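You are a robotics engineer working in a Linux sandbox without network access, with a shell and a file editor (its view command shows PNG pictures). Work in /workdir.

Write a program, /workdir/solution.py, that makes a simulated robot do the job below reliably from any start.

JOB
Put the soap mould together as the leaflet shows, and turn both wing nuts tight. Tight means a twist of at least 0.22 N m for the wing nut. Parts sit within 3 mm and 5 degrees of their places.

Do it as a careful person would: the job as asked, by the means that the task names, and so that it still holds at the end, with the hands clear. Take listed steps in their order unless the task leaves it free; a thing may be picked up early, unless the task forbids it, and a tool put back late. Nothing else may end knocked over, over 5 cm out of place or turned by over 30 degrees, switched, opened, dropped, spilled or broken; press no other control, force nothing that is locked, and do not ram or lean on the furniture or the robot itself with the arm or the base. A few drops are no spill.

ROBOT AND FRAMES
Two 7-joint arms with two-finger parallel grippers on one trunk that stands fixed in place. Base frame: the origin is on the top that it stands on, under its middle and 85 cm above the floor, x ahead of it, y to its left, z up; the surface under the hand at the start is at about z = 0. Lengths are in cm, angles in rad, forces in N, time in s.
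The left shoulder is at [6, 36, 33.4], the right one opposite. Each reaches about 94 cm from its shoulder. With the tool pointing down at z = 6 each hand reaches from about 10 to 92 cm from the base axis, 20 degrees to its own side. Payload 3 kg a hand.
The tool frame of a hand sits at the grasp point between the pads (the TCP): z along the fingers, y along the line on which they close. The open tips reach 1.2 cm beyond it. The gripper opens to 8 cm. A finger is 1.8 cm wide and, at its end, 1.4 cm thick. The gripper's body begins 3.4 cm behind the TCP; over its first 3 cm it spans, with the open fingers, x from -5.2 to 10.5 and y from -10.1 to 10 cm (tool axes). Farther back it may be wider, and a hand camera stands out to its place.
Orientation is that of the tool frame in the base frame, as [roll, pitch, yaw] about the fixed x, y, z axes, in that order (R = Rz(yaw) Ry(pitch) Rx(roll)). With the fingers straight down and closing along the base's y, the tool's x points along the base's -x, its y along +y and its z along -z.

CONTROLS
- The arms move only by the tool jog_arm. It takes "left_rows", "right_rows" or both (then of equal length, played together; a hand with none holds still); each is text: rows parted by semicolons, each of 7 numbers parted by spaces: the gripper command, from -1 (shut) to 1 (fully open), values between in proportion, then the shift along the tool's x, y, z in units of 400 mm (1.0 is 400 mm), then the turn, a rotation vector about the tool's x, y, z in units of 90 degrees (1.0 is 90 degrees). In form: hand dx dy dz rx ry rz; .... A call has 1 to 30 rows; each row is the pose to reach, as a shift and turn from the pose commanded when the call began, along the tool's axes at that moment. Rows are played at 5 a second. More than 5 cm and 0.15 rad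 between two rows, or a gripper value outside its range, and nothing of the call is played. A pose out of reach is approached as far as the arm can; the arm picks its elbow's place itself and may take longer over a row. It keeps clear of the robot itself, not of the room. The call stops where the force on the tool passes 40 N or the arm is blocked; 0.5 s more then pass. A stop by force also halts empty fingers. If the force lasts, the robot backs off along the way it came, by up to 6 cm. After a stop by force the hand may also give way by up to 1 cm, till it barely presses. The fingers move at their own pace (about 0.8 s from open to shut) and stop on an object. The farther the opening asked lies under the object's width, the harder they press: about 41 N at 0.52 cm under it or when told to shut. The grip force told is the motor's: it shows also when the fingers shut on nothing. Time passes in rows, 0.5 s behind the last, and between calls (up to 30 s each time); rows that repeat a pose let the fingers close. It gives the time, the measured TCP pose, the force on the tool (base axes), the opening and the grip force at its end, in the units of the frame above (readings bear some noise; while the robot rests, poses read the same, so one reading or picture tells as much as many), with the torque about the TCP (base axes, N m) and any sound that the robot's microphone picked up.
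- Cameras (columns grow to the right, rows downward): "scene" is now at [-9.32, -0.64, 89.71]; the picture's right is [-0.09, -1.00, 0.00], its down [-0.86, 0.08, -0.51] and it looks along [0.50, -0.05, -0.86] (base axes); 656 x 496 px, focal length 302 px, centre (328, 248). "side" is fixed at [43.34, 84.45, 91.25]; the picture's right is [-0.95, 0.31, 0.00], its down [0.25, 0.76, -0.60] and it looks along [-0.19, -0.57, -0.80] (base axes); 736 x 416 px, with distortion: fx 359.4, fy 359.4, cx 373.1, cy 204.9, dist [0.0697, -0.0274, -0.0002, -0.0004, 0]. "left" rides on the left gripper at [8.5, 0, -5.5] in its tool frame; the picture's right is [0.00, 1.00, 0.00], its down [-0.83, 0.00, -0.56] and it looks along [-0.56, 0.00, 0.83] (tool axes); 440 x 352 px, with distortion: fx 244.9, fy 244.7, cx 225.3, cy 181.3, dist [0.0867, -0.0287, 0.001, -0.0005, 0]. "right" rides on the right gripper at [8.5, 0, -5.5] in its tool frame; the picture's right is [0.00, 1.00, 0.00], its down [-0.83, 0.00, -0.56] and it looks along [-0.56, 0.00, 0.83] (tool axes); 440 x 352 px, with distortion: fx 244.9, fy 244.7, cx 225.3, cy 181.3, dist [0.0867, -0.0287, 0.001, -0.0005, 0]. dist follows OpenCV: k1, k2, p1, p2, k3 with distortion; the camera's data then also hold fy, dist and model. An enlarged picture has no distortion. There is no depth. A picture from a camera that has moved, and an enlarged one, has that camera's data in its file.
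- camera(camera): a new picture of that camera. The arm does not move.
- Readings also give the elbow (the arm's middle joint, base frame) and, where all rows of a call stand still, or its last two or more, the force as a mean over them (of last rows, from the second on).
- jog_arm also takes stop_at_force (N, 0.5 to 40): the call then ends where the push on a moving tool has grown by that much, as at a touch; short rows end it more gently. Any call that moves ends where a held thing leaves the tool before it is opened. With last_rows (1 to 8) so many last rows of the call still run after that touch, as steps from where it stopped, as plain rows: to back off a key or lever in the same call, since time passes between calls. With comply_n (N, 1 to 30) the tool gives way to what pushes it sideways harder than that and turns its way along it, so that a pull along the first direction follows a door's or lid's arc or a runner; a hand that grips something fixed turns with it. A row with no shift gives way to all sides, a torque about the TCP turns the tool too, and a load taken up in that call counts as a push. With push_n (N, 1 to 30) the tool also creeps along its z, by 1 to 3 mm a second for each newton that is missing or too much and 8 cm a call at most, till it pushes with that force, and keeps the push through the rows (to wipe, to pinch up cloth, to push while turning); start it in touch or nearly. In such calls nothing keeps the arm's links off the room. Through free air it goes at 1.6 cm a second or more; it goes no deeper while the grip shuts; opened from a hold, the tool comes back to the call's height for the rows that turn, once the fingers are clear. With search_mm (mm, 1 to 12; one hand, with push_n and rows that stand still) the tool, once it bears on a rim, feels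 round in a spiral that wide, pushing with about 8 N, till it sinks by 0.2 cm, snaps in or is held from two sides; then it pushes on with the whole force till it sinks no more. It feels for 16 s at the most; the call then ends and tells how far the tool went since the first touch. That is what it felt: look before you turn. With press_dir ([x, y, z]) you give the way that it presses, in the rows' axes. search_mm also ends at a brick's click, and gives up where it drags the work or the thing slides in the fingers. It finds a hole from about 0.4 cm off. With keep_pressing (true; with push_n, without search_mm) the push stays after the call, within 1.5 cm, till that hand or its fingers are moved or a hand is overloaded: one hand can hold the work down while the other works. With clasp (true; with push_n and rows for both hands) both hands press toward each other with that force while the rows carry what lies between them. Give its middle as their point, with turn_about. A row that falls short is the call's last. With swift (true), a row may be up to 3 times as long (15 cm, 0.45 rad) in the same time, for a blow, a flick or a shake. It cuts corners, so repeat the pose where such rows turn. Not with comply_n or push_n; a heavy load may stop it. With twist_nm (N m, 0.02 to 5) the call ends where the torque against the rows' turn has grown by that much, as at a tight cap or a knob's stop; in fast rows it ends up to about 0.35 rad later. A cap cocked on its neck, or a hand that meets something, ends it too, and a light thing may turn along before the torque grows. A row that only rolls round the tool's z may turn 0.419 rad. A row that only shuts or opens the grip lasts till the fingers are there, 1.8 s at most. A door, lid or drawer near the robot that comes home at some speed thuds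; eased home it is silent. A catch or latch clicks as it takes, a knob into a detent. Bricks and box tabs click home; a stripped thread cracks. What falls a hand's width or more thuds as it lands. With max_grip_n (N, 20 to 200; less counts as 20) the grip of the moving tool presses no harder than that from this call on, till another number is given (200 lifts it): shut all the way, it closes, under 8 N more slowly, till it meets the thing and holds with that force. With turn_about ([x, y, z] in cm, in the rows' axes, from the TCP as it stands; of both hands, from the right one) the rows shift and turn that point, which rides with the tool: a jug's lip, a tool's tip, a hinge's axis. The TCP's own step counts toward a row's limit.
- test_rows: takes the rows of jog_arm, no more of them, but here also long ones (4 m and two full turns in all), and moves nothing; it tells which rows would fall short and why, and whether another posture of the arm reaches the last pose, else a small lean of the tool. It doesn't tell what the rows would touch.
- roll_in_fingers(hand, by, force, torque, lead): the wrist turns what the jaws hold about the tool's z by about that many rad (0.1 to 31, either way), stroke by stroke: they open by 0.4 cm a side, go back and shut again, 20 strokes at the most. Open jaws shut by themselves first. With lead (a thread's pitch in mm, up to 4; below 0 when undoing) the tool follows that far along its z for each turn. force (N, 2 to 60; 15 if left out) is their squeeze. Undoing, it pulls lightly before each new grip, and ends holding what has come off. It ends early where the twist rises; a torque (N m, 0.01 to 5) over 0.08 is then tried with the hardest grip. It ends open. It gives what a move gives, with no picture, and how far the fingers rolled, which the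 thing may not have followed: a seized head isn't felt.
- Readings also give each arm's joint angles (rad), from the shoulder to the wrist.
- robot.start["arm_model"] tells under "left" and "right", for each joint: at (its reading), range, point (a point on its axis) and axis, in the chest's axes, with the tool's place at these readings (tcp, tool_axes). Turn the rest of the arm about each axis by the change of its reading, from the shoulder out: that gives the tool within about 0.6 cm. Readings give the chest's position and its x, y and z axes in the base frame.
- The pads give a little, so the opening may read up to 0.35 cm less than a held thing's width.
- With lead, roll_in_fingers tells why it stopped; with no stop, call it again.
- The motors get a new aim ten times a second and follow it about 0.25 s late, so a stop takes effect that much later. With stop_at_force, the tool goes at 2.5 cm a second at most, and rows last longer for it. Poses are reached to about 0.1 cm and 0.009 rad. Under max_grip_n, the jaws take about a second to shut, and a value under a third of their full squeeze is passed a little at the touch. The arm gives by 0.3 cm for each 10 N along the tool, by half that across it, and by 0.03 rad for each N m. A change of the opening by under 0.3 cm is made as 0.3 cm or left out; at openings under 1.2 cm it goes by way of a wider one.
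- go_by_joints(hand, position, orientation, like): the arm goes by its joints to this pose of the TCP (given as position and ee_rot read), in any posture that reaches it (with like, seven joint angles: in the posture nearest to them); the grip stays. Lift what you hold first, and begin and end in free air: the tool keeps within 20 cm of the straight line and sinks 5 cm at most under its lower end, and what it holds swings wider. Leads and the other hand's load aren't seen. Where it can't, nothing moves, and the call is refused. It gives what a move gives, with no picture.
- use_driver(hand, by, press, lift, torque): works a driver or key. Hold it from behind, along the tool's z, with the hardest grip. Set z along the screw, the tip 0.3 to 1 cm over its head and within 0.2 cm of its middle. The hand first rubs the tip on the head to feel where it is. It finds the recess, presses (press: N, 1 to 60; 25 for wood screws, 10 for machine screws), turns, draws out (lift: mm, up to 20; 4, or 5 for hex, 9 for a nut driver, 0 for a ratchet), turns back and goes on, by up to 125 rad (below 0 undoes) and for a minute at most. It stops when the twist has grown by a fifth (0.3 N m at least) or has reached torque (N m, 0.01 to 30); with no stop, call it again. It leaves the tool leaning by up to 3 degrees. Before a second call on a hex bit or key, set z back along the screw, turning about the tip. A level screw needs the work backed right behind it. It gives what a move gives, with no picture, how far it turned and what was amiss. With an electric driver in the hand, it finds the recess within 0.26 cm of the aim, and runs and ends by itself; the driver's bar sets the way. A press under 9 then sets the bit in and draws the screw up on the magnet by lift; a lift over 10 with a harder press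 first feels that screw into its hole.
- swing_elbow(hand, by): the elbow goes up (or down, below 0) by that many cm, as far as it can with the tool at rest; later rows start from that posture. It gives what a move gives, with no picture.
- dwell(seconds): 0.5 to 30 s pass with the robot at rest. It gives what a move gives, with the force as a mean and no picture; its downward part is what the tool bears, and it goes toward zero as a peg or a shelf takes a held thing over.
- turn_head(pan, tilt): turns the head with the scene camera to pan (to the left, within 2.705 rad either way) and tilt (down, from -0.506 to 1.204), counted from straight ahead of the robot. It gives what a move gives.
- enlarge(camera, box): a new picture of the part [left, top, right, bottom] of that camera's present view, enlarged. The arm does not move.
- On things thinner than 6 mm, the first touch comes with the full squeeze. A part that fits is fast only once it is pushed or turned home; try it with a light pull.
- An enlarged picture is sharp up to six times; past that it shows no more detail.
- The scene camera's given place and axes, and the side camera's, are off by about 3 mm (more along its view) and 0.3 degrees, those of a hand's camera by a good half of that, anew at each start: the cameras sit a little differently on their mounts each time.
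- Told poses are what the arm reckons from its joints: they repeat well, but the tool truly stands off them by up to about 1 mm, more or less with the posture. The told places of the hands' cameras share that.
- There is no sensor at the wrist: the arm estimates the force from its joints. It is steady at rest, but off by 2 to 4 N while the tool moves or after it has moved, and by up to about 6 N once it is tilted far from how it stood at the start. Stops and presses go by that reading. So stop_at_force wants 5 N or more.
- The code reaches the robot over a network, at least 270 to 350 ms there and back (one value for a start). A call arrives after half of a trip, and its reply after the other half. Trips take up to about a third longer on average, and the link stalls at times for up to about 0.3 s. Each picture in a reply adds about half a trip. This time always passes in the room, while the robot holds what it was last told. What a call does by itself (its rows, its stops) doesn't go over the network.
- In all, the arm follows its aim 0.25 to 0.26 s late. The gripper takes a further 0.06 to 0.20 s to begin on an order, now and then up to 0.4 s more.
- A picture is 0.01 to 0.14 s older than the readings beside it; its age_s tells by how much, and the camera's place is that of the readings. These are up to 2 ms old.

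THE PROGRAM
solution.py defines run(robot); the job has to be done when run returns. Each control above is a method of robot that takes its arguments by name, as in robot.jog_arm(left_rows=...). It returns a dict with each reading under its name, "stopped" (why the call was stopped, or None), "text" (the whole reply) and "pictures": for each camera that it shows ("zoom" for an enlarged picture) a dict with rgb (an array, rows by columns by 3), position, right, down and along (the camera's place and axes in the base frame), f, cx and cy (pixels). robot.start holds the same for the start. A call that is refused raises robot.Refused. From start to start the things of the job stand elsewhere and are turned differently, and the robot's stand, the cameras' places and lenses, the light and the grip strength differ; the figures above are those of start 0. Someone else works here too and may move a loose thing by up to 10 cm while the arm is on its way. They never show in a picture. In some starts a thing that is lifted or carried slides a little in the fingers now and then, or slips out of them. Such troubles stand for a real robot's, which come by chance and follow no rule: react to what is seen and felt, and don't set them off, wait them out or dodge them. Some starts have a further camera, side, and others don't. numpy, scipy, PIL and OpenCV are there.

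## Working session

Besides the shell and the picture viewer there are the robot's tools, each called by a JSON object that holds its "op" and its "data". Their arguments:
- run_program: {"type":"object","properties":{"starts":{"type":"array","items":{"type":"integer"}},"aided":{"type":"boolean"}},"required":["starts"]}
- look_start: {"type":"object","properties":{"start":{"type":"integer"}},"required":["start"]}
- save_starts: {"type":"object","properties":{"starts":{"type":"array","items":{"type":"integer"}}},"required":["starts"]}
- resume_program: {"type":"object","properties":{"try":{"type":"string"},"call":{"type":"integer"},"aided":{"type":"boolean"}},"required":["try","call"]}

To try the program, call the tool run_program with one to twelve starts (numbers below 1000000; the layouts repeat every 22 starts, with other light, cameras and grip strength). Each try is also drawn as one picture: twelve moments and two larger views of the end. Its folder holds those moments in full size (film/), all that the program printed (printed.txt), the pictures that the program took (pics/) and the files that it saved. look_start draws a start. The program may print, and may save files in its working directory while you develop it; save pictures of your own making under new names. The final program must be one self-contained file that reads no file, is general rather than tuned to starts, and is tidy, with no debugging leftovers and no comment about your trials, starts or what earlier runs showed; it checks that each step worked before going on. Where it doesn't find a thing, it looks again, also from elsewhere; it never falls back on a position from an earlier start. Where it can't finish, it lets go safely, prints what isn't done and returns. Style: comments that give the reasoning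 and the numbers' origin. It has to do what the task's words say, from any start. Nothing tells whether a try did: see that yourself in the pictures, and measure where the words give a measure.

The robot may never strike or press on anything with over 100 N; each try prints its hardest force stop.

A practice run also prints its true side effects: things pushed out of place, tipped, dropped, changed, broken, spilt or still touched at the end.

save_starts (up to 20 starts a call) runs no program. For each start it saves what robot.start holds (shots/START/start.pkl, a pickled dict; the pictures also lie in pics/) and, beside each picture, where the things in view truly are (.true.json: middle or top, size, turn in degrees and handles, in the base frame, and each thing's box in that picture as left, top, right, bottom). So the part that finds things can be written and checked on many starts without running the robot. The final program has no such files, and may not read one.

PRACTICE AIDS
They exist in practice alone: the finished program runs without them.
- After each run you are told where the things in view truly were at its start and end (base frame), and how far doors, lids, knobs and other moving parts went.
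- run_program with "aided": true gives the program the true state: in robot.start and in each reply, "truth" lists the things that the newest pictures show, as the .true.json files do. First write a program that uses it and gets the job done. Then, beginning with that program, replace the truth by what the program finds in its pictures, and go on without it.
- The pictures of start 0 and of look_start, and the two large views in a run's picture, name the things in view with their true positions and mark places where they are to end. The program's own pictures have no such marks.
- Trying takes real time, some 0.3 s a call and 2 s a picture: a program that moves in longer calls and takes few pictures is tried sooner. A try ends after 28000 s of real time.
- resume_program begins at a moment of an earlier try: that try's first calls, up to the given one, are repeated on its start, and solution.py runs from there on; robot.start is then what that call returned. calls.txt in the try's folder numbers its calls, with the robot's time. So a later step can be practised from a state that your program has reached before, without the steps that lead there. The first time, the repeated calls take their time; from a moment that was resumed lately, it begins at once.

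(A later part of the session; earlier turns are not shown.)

```bash
cd /workdir
for s in 3 13 20; do echo "== $s"; P="INSPECT|SETBACK|take .*wing|recognise ->|fit_pose -> wing.*moved.*XXX|tighten|set_down" W=165 dev/lg 030_start$s 200 | head -34; done
```

```text
== 3
 230  400.7   set_down [-21.35 -14.34   1.86] r[   2.6  -90.  -122.5]
 242  421.0   recognise -> 0.76 [-21.3  -14.23   1.81] r[169.9 -90.   71.2] 1.6s
 250  440.5   set_down [-20.33   0.56   0.06] r[  0.    0.  -59.9]
 262  460.2   recognise -> 0.77 [-20.43   0.65   0.03] r[ -0.2   0.2 -59.8] 1.6s
 281  492.7   take left wing nut c9.4 at[0.   0.78 1.85] w4.10 tilt 29->-30 from [-15.61 -16.94   1.76] r[88.9 -1.1 23.4] to [-12.48 -21.     1.36] r[ 30.    0.  -89
 284  503.9 recover SETBACK the wing nut is no longer where it was
 289  511.2   recognise -> 0.69 [-15.28 -16.81   1.54] r[88.6 17.6 22.3] 1.3s
 289  511.2   take left wing nut c16.2 at[-0.36  0.99  0.73] w1.46 tilt 2->4 from [-15.28 -16.81   1.54] r[88.6 17.6 22.3] to [-13.   -19.04   1.76] r[  90.    16.  
 296  534.9   set_down [-13.   -19.04   1.76] r[  90.    16.  -179.9]
 308  554.1   recognise -> 0.75 [-13.31 -19.15   1.6 ] r[  91.3   15.7 -174.1] 1.3s
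 308  554.1   take left wing nut c12.4 at[-0.2   0.7   1.58] w4.05 tilt -21->51 from [-13.31 -19.15   1.78] r[  91.3   15.7 -174.1] to [-13.31 -20.82   1.23] r[20.  
 315  571.3   set_down [-13.31 -20.82   1.23] r[20.  -0.  60.1]
 328  597.2   recognise -> 0.73 [-13.19 -20.76   0.93] r[-0.2 -0.8 62.1] 1.5s
 328  597.2   take left wing nut c1.5 at[0.   0.   1.95] w4.10 tilt 0->0 from [-13.19 -20.76   0.97] r[-0.2 -0.8 62.1] to [ 0.   11.45  8.7 ] r[  0.   0. 120.]
 347  625.1 tighten STATE wing nut
 420  773.8   take left wing nut c13.9 at[-0.    1.05  0.73] w1.46 tilt 0->-16 from [-13.59 -27.88   1.76] r[ 89.4   0.2 -26.5] to [-13.   -22.04   1.76] r[  90.   -
 423  783.6 recover SETBACK the wing nut is no longer where it was
 428  792.8   recognise -> 0.72 [-13.37 -27.99   1.62] r[ 88.7  16.9 -26.8] 1.3s
 428  792.8   take left wing nut c12.9 at[-0.18  1.03  0.73] w1.46 tilt 7->6 from [-13.37 -27.99   1.76] r[ 88.7  16.9 -26.8] to [-13.   -22.04   1.76] r[  90.    16
 436  811.9   set_down [-13.   -22.04   1.76] r[  90.    16.  -179.9]
 448  831.2   recognise -> 0.66 [-12.96 -22.25   1.6 ] r[  91.8   16.2 -178.5] 1.2s
 448  831.2   take left wing nut c10.0 at[-0.21  0.73  1.98] w4.05 tilt 42->-31 from [-12.96 -22.25   1.8 ] r[  91.8   16.2 -178.5] to [-12.69 -21.18   1.23] r[  20.
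 451  840.7 recover SETBACK the wing nut is no longer where it was
 456  850.4   recognise -> 0.71 [-12.9  -22.14   1.66] r[  88.9   15.3 -178.2] 1.5s
 456  850.4   take left wing nut c9.3 at[-0.18  0.62  1.77] w4.05 tilt -19->51 from [-12.9  -22.14   1.76] r[  88.9   15.3 -178.2] to [-13.31 -20.82   1.23] r[20.  -
 464  865.9   set_down [-13.31 -20.82   1.23] r[20.  -0.  60.1]
 466  869.9 recover SETBACK the left arm was stopped on its way: stopped (left hand): the held thing left the tool; the commanded pose is now the measured one
 472  878.6   recognise -> 0.08 [-16.82 -15.47   0.93] r[ 44.3 -32.1  62.6] 1.6s
 481  893.9   recognise -> 0.69 [-20.9  -19.58   0.46] r[ 89.4 -14.  -18.3] 1.3s
 481  893.9   take left wing nut c15.2 at[0.43 1.17 0.73] w1.46 tilt 6->4 from [-20.9  -19.58   0.46] r[ 89.4 -14.  -18.3] to [-13.   -22.04   1.76] r[  90.   -16.  
 484  902.1 recover SETBACK the wing nut is no longer where it was
 489  909.0   recognise -> 0.69 [-20.92 -19.36   0.71] r[ 89.7 -16.2 -17.9] 1.1s
 489  909.0   take left wing nut c14.2 at[0.36 0.99 0.73] w1.46 tilt 4->4 from [-20.92 -19.36   0.86] r[ 89.7 -16.2 -17.9] to [-13.   -22.04   1.76] r[  90.   -16.  
 496  924.5   set_down [-13.   -22.04   1.76] r[  90.   -16.  -179.9]
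== 13
 215  376.5 recover SETBACK the left arm was stopped on its way: stopped (left hand): the held thing left the tool; the commanded pose is now the measured one
 221  387.6   recognise -> 0.71 [-13.68   1.12   0.95] r[ 0.3 -0.1 89.9] 1.8s
 266  474.3   take left wing nut c12.6 at[0.   0.69 1.92] w4.10 tilt -6->50 from [-12.68 -27.09   1.73] r[86.2  1.6 97.4] to [-12.74 -26.55   1.33] r[ 30.  -0. -30.]
 270  483.7 recover SETBACK the wing nut is no longer where it was
 276  494.0   recognise -> 0.64 [-12.66 -26.95   1.54] r[85.9 16.7 96.6] 1.2s
 276  494.0   take left wing nut c20.8 at[-0.18  1.03  0.73] w1.46 tilt 9->-6 from [-14.13 -14.07   1.73] r[  89.9    0.9 -158.4] to [-20.9   -9.52   0.83] r[ 90.  1
 279  514.7 recover SETBACK the wing nut is no longer where it was
 284  520.9   recognise -> 0.69 [-13.77 -14.11   1.5 ] r[  91.6  -16.7 -157.6] 1.3s
 284  520.9   take left wing nut c22.2 at[-0.14  0.48  1.87] w4.05 tilt 4->0 from [-12.66 -26.95   1.73] r[85.9 16.7 96.6] to [-23.52  -9.9    0.83] r[ 90.  16. 150.
 293  556.8   set_down [-23.52  -9.9    0.83] r[ 90.  16. 150.]
 306  578.7   recognise -> 0.72 [-23.7  -10.09   0.77] r[ 92.3  16.3 149.1] 1.2s
 306  578.7   take left wing nut c15.4 at[-0.2   0.7   1.58] w4.05 tilt -22->41 from [-23.7  -10.09   0.88] r[ 92.3  16.3 149.1] to [-22.55  -8.74   0.43] r[ 30.  -0
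 313  594.7   set_down [-22.55  -8.74   0.43] r[ 30.  -0. -60.]
 326  616.2   recognise -> 0.70 [-22.36  -8.14  -0.13] r[  1.2   0.8 -59.1] 1.3s
 326  616.2   take left wing nut c1.9 at[0.   0.   1.95] w4.10 tilt 1->0 from [-22.36  -8.14   0.05] r[  1.2   0.8 -59.1] to [ 0.   11.45  8.7 ] r[  0.   0. -30.]
 346  649.6 tighten STATE wing nut
 420  808.6   take left wing nut c23.0 at[0.22 1.23 0.73] w1.46 tilt 7->6 from [-13.77 -14.11   1.5 ] r[  91.6  -16.7 -157.6] to [-21.04  -6.     0.83] r[ 90. -16.  
 427  832.0   set_down [-21.04  -6.     0.83] r[ 90. -16.  90.]
 440  855.0   recognise -> 0.70 [-21.14  -5.95   0.8 ] r[ 90.5 -16.   90. ] 1.4s
 440  855.0   take left wing nut c14.3 at[0.21 0.73 1.78] w4.05 tilt 31->-31 from [-21.14  -5.95   0.84] r[ 90.5 -16.   90. ] to [-23.    -8.48   0.43] r[30. -0.  0.
 447  870.6   set_down [-23.    -8.48   0.43] r[30. -0.  0.]
 462  895.5   recognise -> 0.62 [-22.78  -8.13  -0.03] r[1.6 0.8 0.4] 1.4s
 462  895.5   take left wing nut c1.4 at[0.   0.   1.95] w4.10 tilt -2->0 from [-22.78  -8.13   0.06] r[1.6 0.8 0.4] to [  0.   -11.45   8.7 ] r[ 0.  0. 30.]
 482  931.6 tighten STATE wing nut
 564 1105.9 INSPECT side 0.70/0.11 long  0.75/0.16 side 0.71/0.11 end 0.65/0.11 cross 0.79/0.13 cross 0.79/0.16 cross 0.78/0.15 end 0.71/0.13 clamp 0.52/0.13 clamp 0
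== 20
 254  465.6   take right wing nut c3.3 at[ 0.   -0.07  1.93] w4.10 tilt 30->30 from [-13.73 -13.54   0.96] r[ 0.4  0.3 89.9] to [ 0.   11.45  8.7 ] r[   0.    0. -15
 274  499.6 tighten STATE wing nut
 348  661.1   take left wing nut c18.5 at[-0.43  1.17  0.73] w1.46 tilt -4->-4 from [-17.48 -25.62   1.32] r[ 106.5   15.8 -156.2] to [-13.   -22.04   1.75] r[  90. 
 359  690.8   set_down [-13.   -22.04   1.75] r[  90.   16. -180.]
 372  713.0   recognise -> 0.66 [-12.79 -21.88   1.63] r[ 89.   16.2 177.5] 1.3s
 372  713.0   take left wing nut c11.5 at[-0.21  0.73  1.98] w4.05 tilt 39->-31 from [-12.79 -21.88   1.75] r[ 89.   16.2 177.5] to [-12.69 -21.18   1.23] r[  20.   
 375  724.8 recover SETBACK the wing nut is no longer where it was
 380  734.8   recognise -> 0.65 [-12.77 -21.86   1.62] r[ 90.9  16.6 177.9] 1.4s
 380  734.8   take left wing nut c11.8 at[-0.21  0.73  1.98] w4.05 tilt 41->-31 from [-12.77 -21.86   1.77] r[ 90.9  16.6 177.9] to [-12.69 -21.18   1.23] r[  20.   
 383  745.5 recover SETBACK the wing nut is no longer where it was
 388  755.4   recognise -> 0.64 [-12.8  -21.87   1.6 ] r[ 91.3  16.1 177.8] 1.4s
 388  755.4   take left wing nut c11.8 at[-0.21  0.73  1.98] w4.05 tilt 41->-31 from [-12.8  -21.87   1.78] r[ 91.3  16.1 177.8] to [-12.69 -21.18   1.23] r[  20.   
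 391  766.1 recover SETBACK the wing nut is no longer where it was
 396  776.1   recognise -> 0.65 [-12.79 -21.89   1.66] r[ 91.3  16.2 178. ] 1.3s
 396  776.1   take left wing nut c11.8 at[-0.21  0.73  1.98] w4.05 tilt 41->-31 from [-12.79 -21.89   1.78] r[ 91.3  16.2 178. ] to [-12.69 -21.18   1.23] r[  20.   
 399  786.6 recover SETBACK the wing nut is no longer where it was
 404  796.5   recognise -> 0.64 [-12.8  -21.88   1.61] r[ 91.4  16.1 178.1] 1.5s
 404  796.5   take left wing nut c11.8 at[-0.21  0.73  1.98] w4.05 tilt 41->-31 from [-12.8  -21.88   1.78] r[ 91.4  16.1 178.1] to [-12.69 -21.18   1.23] r[  20.   
 407  807.5 recover SETBACK the wing nut is no longer where it was
 412  817.4   recognise -> 0.64 [-12.79 -21.87   1.64] r[ 91.3  16.2 178. ] 1.3s
 412  817.4   take left wing nut c11.8 at[-0.21  0.73  1.98] w4.05 tilt 41->-31 from [-12.79 -21.87   1.78] r[ 91.3  16.2 178. ] to [-12.69 -21.18   1.23] r[  20.   
 415  828.2 recover SETBACK the wing nut is no longer where it was
 420  838.2   recognise -> 0.64 [-12.79 -21.87   1.62] r[ 91.3  16.1 178. ] 1.4s
 420  838.2   take left wing nut c11.8 at[-0.21  0.73  1.98] w4.05 tilt 41->-31 from [-12.79 -21.87   1.78] r[ 91.3  16.1 178. ] to [-12.69 -21.18   1.23] r[  20.   
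 423  849.2 recover SETBACK the wing nut is no longer where it was
 428  859.2   recognise -> 0.62 [-12.8  -21.91   1.69] r[ 91.2  16.6 178.1] 1.2s
 428  859.2   take left wing nut c11.9 at[-0.21  0.73  1.98] w4.05 tilt 41->-31 from [-12.8  -21.91   1.78] r[ 91.2  16.6 178.1] to [-12.69 -21.18   1.23] r[  20.   
 431  869.7 recover SETBACK the wing nut is no longer where it was
 436  879.6   recognise -> 0.64 [-12.79 -21.88   1.63] r[ 91.3  16.2 177.9] 1.2s
 436  879.6   take left wing nut c11.8 at[-0.21  0.73  1.98] w4.05 tilt 41->-31 from [-12.79 -21.88   1.78] r[ 91.3  16.2 177.9] to [-12.69 -21.18   1.23] r[  20.   
 439  890.1 recover SETBACK the wing nut is no longer where it was
 444  900.2   recognise -> 0.64 [-12.8  -21.88   1.63] r[ 90.9  16.3 178. ] 1.1s
 444  900.2   take left wing nut c11.8 at[-0.21  0.73  1.98] w4.05 tilt 41->-31 from [-12.8  -21.88   1.77] r[ 90.9  16.3 178. ] to [-12.69 -21.18   1.23] r[  20.   
 447  910.7 recover SETBACK the wing nut is no longer where it was
```

```bash
cd /workdir && for a in "20 375" "20 383" "3 451" "3 484" "3 284" "3 423" "13 270" "13 279"; do set -- $a; echo "$a: $(P='fit_pose' dev/lg 030_start$1 $2 $2 | awk '{printf "%s ", $7}')"; done; P="INSPECT|SETBACK|take .*wing|recognise ->|tighten|set_down|NONE|40 N|passed" W=165 dev/lg 030_start0 290 | head -48; P="INSPECT" W=300 dev/lg 030_start3;  P="INSPECT" W=300 dev/lg 030_start13
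```

```text
20 375: 0.58 0.64 0.44 
20 383: 0.60 0.62 0.41 
3 451: 0.61 0.62 0.39 
3 484: 0.78 0.79 0.53 
3 284: 0.55 0.47 0.65 
3 423: 0.31 0.24 0.74 
13 270: 0.32 0.16 0.64 
13 279: 0.25 0.66 0.29 
 290  556.1 recover SETBACK the wing nut is no longer where it was
 296  566.5   recognise -> 0.66 [-17.06 -10.06   1.71] r[ 89.6 -15.8 129. ] 1.1s
 296  566.5   take left wing nut c17.0 at[0.21 0.73 1.78] w4.05 tilt 30->-31 from [-17.06 -10.06   1.72] r[ 89.6 -15.8 129. ] to [-13.52   3.     1.33] r[30.  -0.  9
 304  583.6   set_down [-13.52   3.     1.33] r[30.  -0.  90.1]
 310  596.0 recover SETBACK the left arm has no clear way
 322  618.3   recognise -> 0.68 [-17.09 -10.08   1.65] r[ 89.7 -16.8 128.4] 1.3s
 322  618.3   take left wing nut c19.1 at[0.21 0.73 1.78] w4.05 tilt 30->-31 from [-17.09 -10.08   1.72] r[ 89.7 -16.8 128.4] to [-13.52   3.     1.33] r[30.  -0.  9
 331  637.3   set_down [-13.52   3.     1.33] r[30.  -0.  90.1]
 337  649.5 recover SETBACK the left arm has no clear way
 348  669.5   recognise -> 0.66 [-17.08 -10.09   1.65] r[ 89.5 -16.9 128.3] 1.2s
 348  669.5   take left wing nut c21.1 at[0.21 0.73 1.78] w4.05 tilt 30->-31 from [-17.08 -10.09   1.72] r[ 89.5 -16.9 128.3] to [-13.52   3.     1.33] r[30.  -0.  9
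 357  688.1   set_down [-13.52   3.     1.33] r[30.  -0.  90.1]
 363  700.5 recover SETBACK the left arm has no clear way
 375  722.9   recognise -> 0.68 [-17.14 -10.     1.72] r[ 90.3 -15.8 128.2] 1.4s
 375  722.9   take left wing nut c20.4 at[0.18 1.03 0.73] w1.46 tilt -8->-6 from [-12.87 -19.26   1.74] r[ 90.7 -17.9 179.7] to [-13.   -25.04   1.73] r[  90.   -16.
 382  752.2 recover SETBACK the wing nut is not in the fingers
 388  761.8   recognise -> 0.64 [-12.77 -19.17   1.59] r[  90.8  -17.2 -177. ] 1.2s
 388  761.8   take left wing nut c20.4 at[0.18 1.03 0.73] w1.46 tilt -7->-6 from [-12.77 -19.17   1.75] r[  90.8  -17.2 -177. ] to [-13.   -25.04   1.73] r[  90.   -
 396  792.6   set_down [-13.   -25.04   1.73] r[  90.   -16.  -179.9]
 409  814.1   recognise -> 0.61 [-12.73 -25.06   1.74] r[  89.8  -17.1 -179.7] 1.3s
 409  814.1   take left wing nut c15.7 at[0.2  0.7  1.58] w4.05 tilt -20->41 from [-12.73 -25.06   1.73] r[  89.8  -17.1 -179.7] to [-12.48 -21.     1.33] r[ 30.    
 418  836.8   set_down [-12.48 -21.     1.33] r[ 30.    0.  -89.9]
 431  858.1   recognise -> 0.63 [-12.54 -20.93   0.92] r[-0.2  0.3 90.1] 1.6s
 431  858.1   take left wing nut c2.7 at[ 0.   -0.37  1.89] w4.10 tilt 10->10 from [-12.54 -20.93   0.93] r[-0.2  0.3 90.1] to [ 0.   11.45  8.7 ] r[ 0.  0. 90.]
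 453  896.3 tighten STATE wing nut
 530 1062.2   take right wing nut c32.9 at[0.18 0.62 1.77] w4.05 tilt 20->20 from [-17.14 -10.     1.74] r[ 90.3 -15.8 128.2] to [-13.   -10.97   1.73] r[ 90.  -16. 
 536 1080.6     . jog r [16.26 -5.7   2.41] F [-1.5  0.8 -0.3] M [ 0.05 -0.08  0.08] w 4.85 {'stop_at_force': 8} stopped in row 7 (right hand): the force on the tool
 538 1083.8 recover SETBACK the wing nut is not in the fingers
 544 1091.8   recognise -> 0.73 [-16.96  -9.74   1.5 ] r[ 90.3 -16.3  69.1] 1.0s
 544 1091.8   take left wing nut c23.4 at[0.36 0.99 0.73] w1.46 tilt 4->4 from [-16.96  -9.74   1.5 ] r[ 90.3 -16.3  69.1] to [-13.   -19.04   1.73] r[  90.   -16.  
 556 1121.0   set_down [-13.   -19.04   1.73] r[  90.   -16.  -179.9]
 567 1139.3   recognise -> 0.62 [-11.99 -18.91   1.68] r[  92.1  -17.6 -170.8] 1.1s
 567 1139.3   take left wing nut c20.0 at[-0.    1.25  0.73] w1.46 tilt 18->16 from [-11.99 -18.91   1.77] r[  92.1  -17.6 -170.8] to [-13.   -25.04   1.73] r[  90. 
 574 1154.0   set_down [-13.   -25.04   1.73] r[  90.   -16.  -179.9]
 585 1167.8   recognise -> 0.64 [-13.   -24.99   1.67] r[ 90.9 -16.2 179.5] 1.3s
 585 1167.8   take left wing nut c15.2 at[0.2  0.7  1.58] w4.05 tilt -21->41 from [-13.   -24.99   1.75] r[ 90.9 -16.2 179.5] to [-12.74 -15.45   1.33] r[  30.     0
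 594 1187.8   set_down [-12.74 -15.45   1.33] r[  30.     0.  -149.9]
 606 1206.5   recognise -> 0.65 [-12.74 -15.32   0.92] r[   0.2    0.  -145.3] 1.1s
 606 1206.5   take left wing nut c7.2 at[0.05 0.17 2.56] w4.05 tilt 40->30 from [-12.74 -15.32   0.93] r[   0.2    0.  -145.3] to [-12.84 -17.91   1.07] r[ 10.    0.
 607 1210.6     route -> NONE 1.1s
 607 1210.6 recover SETBACK the left arm has no clear way
 608 1213.3   take left wing nut c9.2 at[0.05 0.17 2.56] w4.05 tilt 40->30 from [-12.74 -15.32   0.93] r[   0.2    0.  -145.3] to [-12.84 -17.91   1.07] r[ 10.    0.
 609 1215.9     route -> NONE 1.2s
 609 1215.9 recover SETBACK the left arm has no clear way
 609 1215.9   take left wing nut c11.2 at[0.05 0.17 2.56] w4.05 tilt 40->30 from [-12.74 -15.32   0.93] r[   0.2    0.  -145.3] to [-12.84 -17.91   1.07] r[ 10.    0
 610 1219.8     route -> NONE 1.2s
 610 1219.8 recover SETBACK the left arm has no clear way
 610 1219.8   take left wing nut c13.2 at[0.05 0.17 2.56] w4.05 tilt 40->30 from [-12.74 -15.32   0.93] r[   0.2    0.  -145.3] to [-12.84 -17.91   1.07] r[ 10.    0
 640 1205.5 INSPECT side 0.74/0.07 long  0.84/0.13 side 0.75/0.14 end 0.72/0.16 end 0.68/0.10 cross 0.88/0.07 cross 0.83/0.13 cross 0.86/0.13 clamp 0.71/0.22 clamp 0.69/0.16 wing  0.65/0.05 wing  0.69/0.07
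 564 1105.9 INSPECT side 0.70/0.11 long  0.75/0.16 side 0.71/0.11 end 0.65/0.11 cross 0.79/0.13 cross 0.79/0.16 cross 0.78/0.15 end 0.71/0.13 clamp 0.52/0.13 clamp 0.68/0.10 wing  0.66/0.12 wing  0.75/0.10
```

```bash
cd /workdir && P="SETBACK|take |recognise ->|put_in|left the tool| w 0\.0 " W=150 dev/lg 030_start14 0 250 | awk '!/no way to take/' | head -40; sed -n '/^ 532 /,/^ 538 /p' runs/030_start0/log.txt | cut -c1-210
```

```text
  18   34.6 recognise -> 0.73 [-13.64   1.26   0.91] r[ 0.  -0.1 90. ] 1.6s
  22   42.5 recognise -> 0.71 [-13.63   9.27   0.93] r[ 0.2 -0.1 89.9] 1.7s
  26   52.0 recognise -> 0.70 [-11.78 -21.76   1.54] r[  88.3    1.  -124. ] 1.6s
  30   59.0 recognise -> 0.81 [-17.2  -16.69   1.3 ] r[124.6  -0.2 -67.6] 1.2s
  38   77.3   take right side c0.6 at[-2.1   0.    4.65] w1.20 tilt 0->0 from [-3.28 17.62  1.2 ] r[ 0.   0.  -0.2] to [5.8 0.  2.1] r[  0.   0. -90.]
  45   89.2     . jog r [31.1  16.13  8.8 ] F [-0.9  0.7  0.1] M [ 0.09 -0.23 -0.09] w 0.0  stopped in row 3 (right hand): the held thing left the too
  45   89.2 recover SETBACK the side is not in the fingers
  51   98.8   recognise -> 0.87 [-3.53 17.83  6.25] r[179.7   0.1  -0.1] 0.9s
  51   98.8   take right side c0.9 at[-2.1   0.    4.65] w1.20 tilt 0->0 from [-3.25 25.47  1.2 ] r[ 0.   0.  -0.2] to [5.8 0.  2.1] r[ 0.  0. 90.]
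  58  110.1   put_in [5.8 0.  2.1] r[ 0.  0. 90.]
  70  126.3     take right side c0.3 at[-2.1   0.    0.35] w1.20 tilt 0->-78 from [-3.53 17.83  6.25] r[179.7   0.1  -0.1] to [ 1.31 -0.71 36.54] r[16
  78  142.2       . jog r [30.98 16.11  8.88] F [ 1.  -0.2 -1.7] M [ 0.05  0.06 -0.18] w 0.0  stopped in row 4 (right hand): the held thing left the t
  78  142.2 recover SETBACK the side is not in the fingers
  84  149.8   recognise -> 0.78 [-3.79 17.85  1.14] r[ -0.1  -0.2 179.6] 0.7s
  84  149.8   take right side c1.0 at[2.1  0.   4.65] w1.20 tilt 0->0 from [-3.79 17.85  0.97] r[ -0.1  -0.2 179.6] to [-5.8  0.   2.1] r[ 0.  0. 90.]
  92  164.2   put_in [-5.8  0.   2.1] r[ 0.  0. 90.]
 105  180.7   take right long divider c0.8 at[-2.1   0.    4.65] w0.40 tilt 0->0 from [-3.26 21.55  1.2 ] r[ 0.   0.  -0.2] to [0.  0.  2.1] r[  0.   
 112  192.1     . jog r [31.11 19.94  8.85] F [-1.7  0.4  0.5] M [ 0.   -0.21 -0.12] w 0.0  stopped in row 4 (right hand): the held thing left the too
 112  192.1 recover SETBACK the long divider is not in the fingers
 118  199.3   recognise -> 0.82 [-3.82 21.72  1.22] r[ 0.2 -0.  -0.2] 0.9s
 118  199.3   take right long divider c0.8 at[-2.1   0.    4.65] w0.40 tilt 0->0 from [-3.82 21.72  1.22] r[ 0.2 -0.  -0.2] to [0.  0.  2.1] r[  0.   
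 125  210.8   put_in [0.  0.  2.1] r[  0.   0. -90.]
 138  227.0   take left end c3.4 at[-3.3   0.    4.05] w1.20 tilt 0->0 from [ -1.42 -17.01   1.2 ] r[ 0.   0.  -0.2] to [0.  8.9 2.7] r[  0.   0. 180.
 148  248.8   put_in [0.  8.9 2.7] r[  0.   0. 180.]
 161  269.4   take left end c2.1 at[-3.3   0.    4.05] w1.20 tilt 0->0 from [ -1.43 -20.31   1.2 ] r[ 0.   0.  -0.2] to [ 0.  -8.9  2.7] r[0. 0. 0.]
 169  285.7   put_in [ 0.  -8.9  2.7] r[0. 0. 0.]
 182  308.1   take left cross divider c1.8 at[-2.7   0.    4.05] w0.40 tilt 0->0 from [ -1.44 -23.23   1.2 ] r[ 0.   0.  -0.2] to [0.  0.  2.7] r[0. 0
 189  319.2   put_in [0.  0.  2.7] r[0. 0. 0.]
 190  320.9     . go_ l [ 34.18 -18.78  13.45] F [1.6 0.8 1.2] M [-0.26  0.31 -0.15] w 0.0  stopped (left hand): the held thing left the tool; the com
 190  320.9 recover SETBACK the left arm was stopped on its way: stopped (left hand): the held thing left the tool; the commanded pose is now the meas
 196  328.8   recognise -> 0.77 [ -2.51 -20.86   2.54] r[ 90.    0.1 179.1] 1.0s
 196  328.8   take left cross divider c3.9 at[-7.55  0.    4.35] w0.40 tilt 0->0 from [ -1.45 -25.93   1.2 ] r[ 0.   0.  -0.2] to [0.  0.  2.7] r[  0.
 204  343.1     . jog l [ 27.71 -27.65   8.53] F [ 0.2  1.1 -0.5] M [-0.34  0.12 -0.03] w 0.0  stopped in row 3 (left hand): the held thing left the t
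 204  343.1 recover SETBACK the cross divider is not in the fingers
 211  355.0   recognise -> 0.74 [ -2.38 -25.86   1.24] r[  0.4  -0.  179.9] 0.8s
 211  355.0   take left cross divider c3.7 at[7.55 0.   4.35] w0.40 tilt 0->0 from [ -2.38 -25.86   1.24] r[  0.4  -0.  179.9] to [0.  0.  2.7] r[0. 0
 219  370.0   put_in [0.  0.  2.7] r[0. 0. 0.]
 231  388.4   take left cross divider c5.3 at[-7.55  0.    4.35] w0.40 tilt 0->0 from [ -1.46 -28.64   1.2 ] r[ 0.   0.  -0.2] to [-0.    4.25  2.7 ] 
 239  401.8   put_in [-0.    4.25  2.7 ] r[0. 0. 0.]
 532 1073.7     . go_ r [31.03  8.71 19.96] F [-3.1  2.7 -1.4] M [ 0.03 -0.27 -0.09] w 4.85   
 533 1076.4     . go_ r [16.01 -5.64  7.35] F [-2.1  3.6 -0.3] M [-0.3  -0.21 -0.01] w 4.85   
 534 1076.4     fit_pose -> wing nut 0.68 [-16.98 -10.08   1.73] r[ 90.1 -16.  128.2] moved [-0.16  0.04  0.07 -0.18  0.04  0.23] 0.0s
 534 1076.4     fit_pose -> wing nut 0.50 [-16.99 -10.09   1.73] r[ 90.  -31.7 129. ] moved [-0.15  0.08  0.06  0.15  0.79 -0.14] 0.0s
 534 1076.4     fit_pose -> wing nut 0.48 [-16.98 -10.05   1.73] r[ 90.3   0.2 124.2] moved [-0.14 -0.    0.1  -0.01 -4.08  0.06] 0.0s
 535 1078.3     . jog r [16.23 -5.73  4.7 ] F [-1.9  3.2 -1.9] M [-0.27 -0.06  0.2 ] w 4.85   
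 536 1080.6     . jog r [16.26 -5.7   2.41] F [-1.5  0.8 -0.3] M [ 0.05 -0.08  0.08] w 4.85 {'stop_at_force': 8} stopped in row 7 (right hand): the force on the tool passed its limit at 40 N (the reading 
 537 1081.8     . jog r [16.25 -5.68  2.47] F [-2.   0.5 -1.1] M [ 0.12 -0.05  0.05] w 4.85   
 538 1083.8     . jog r [16.22 -5.71  2.51] F [-3.   2.5 -0.8] M [-0.12 -0.09  0.14] w 1.34   
```

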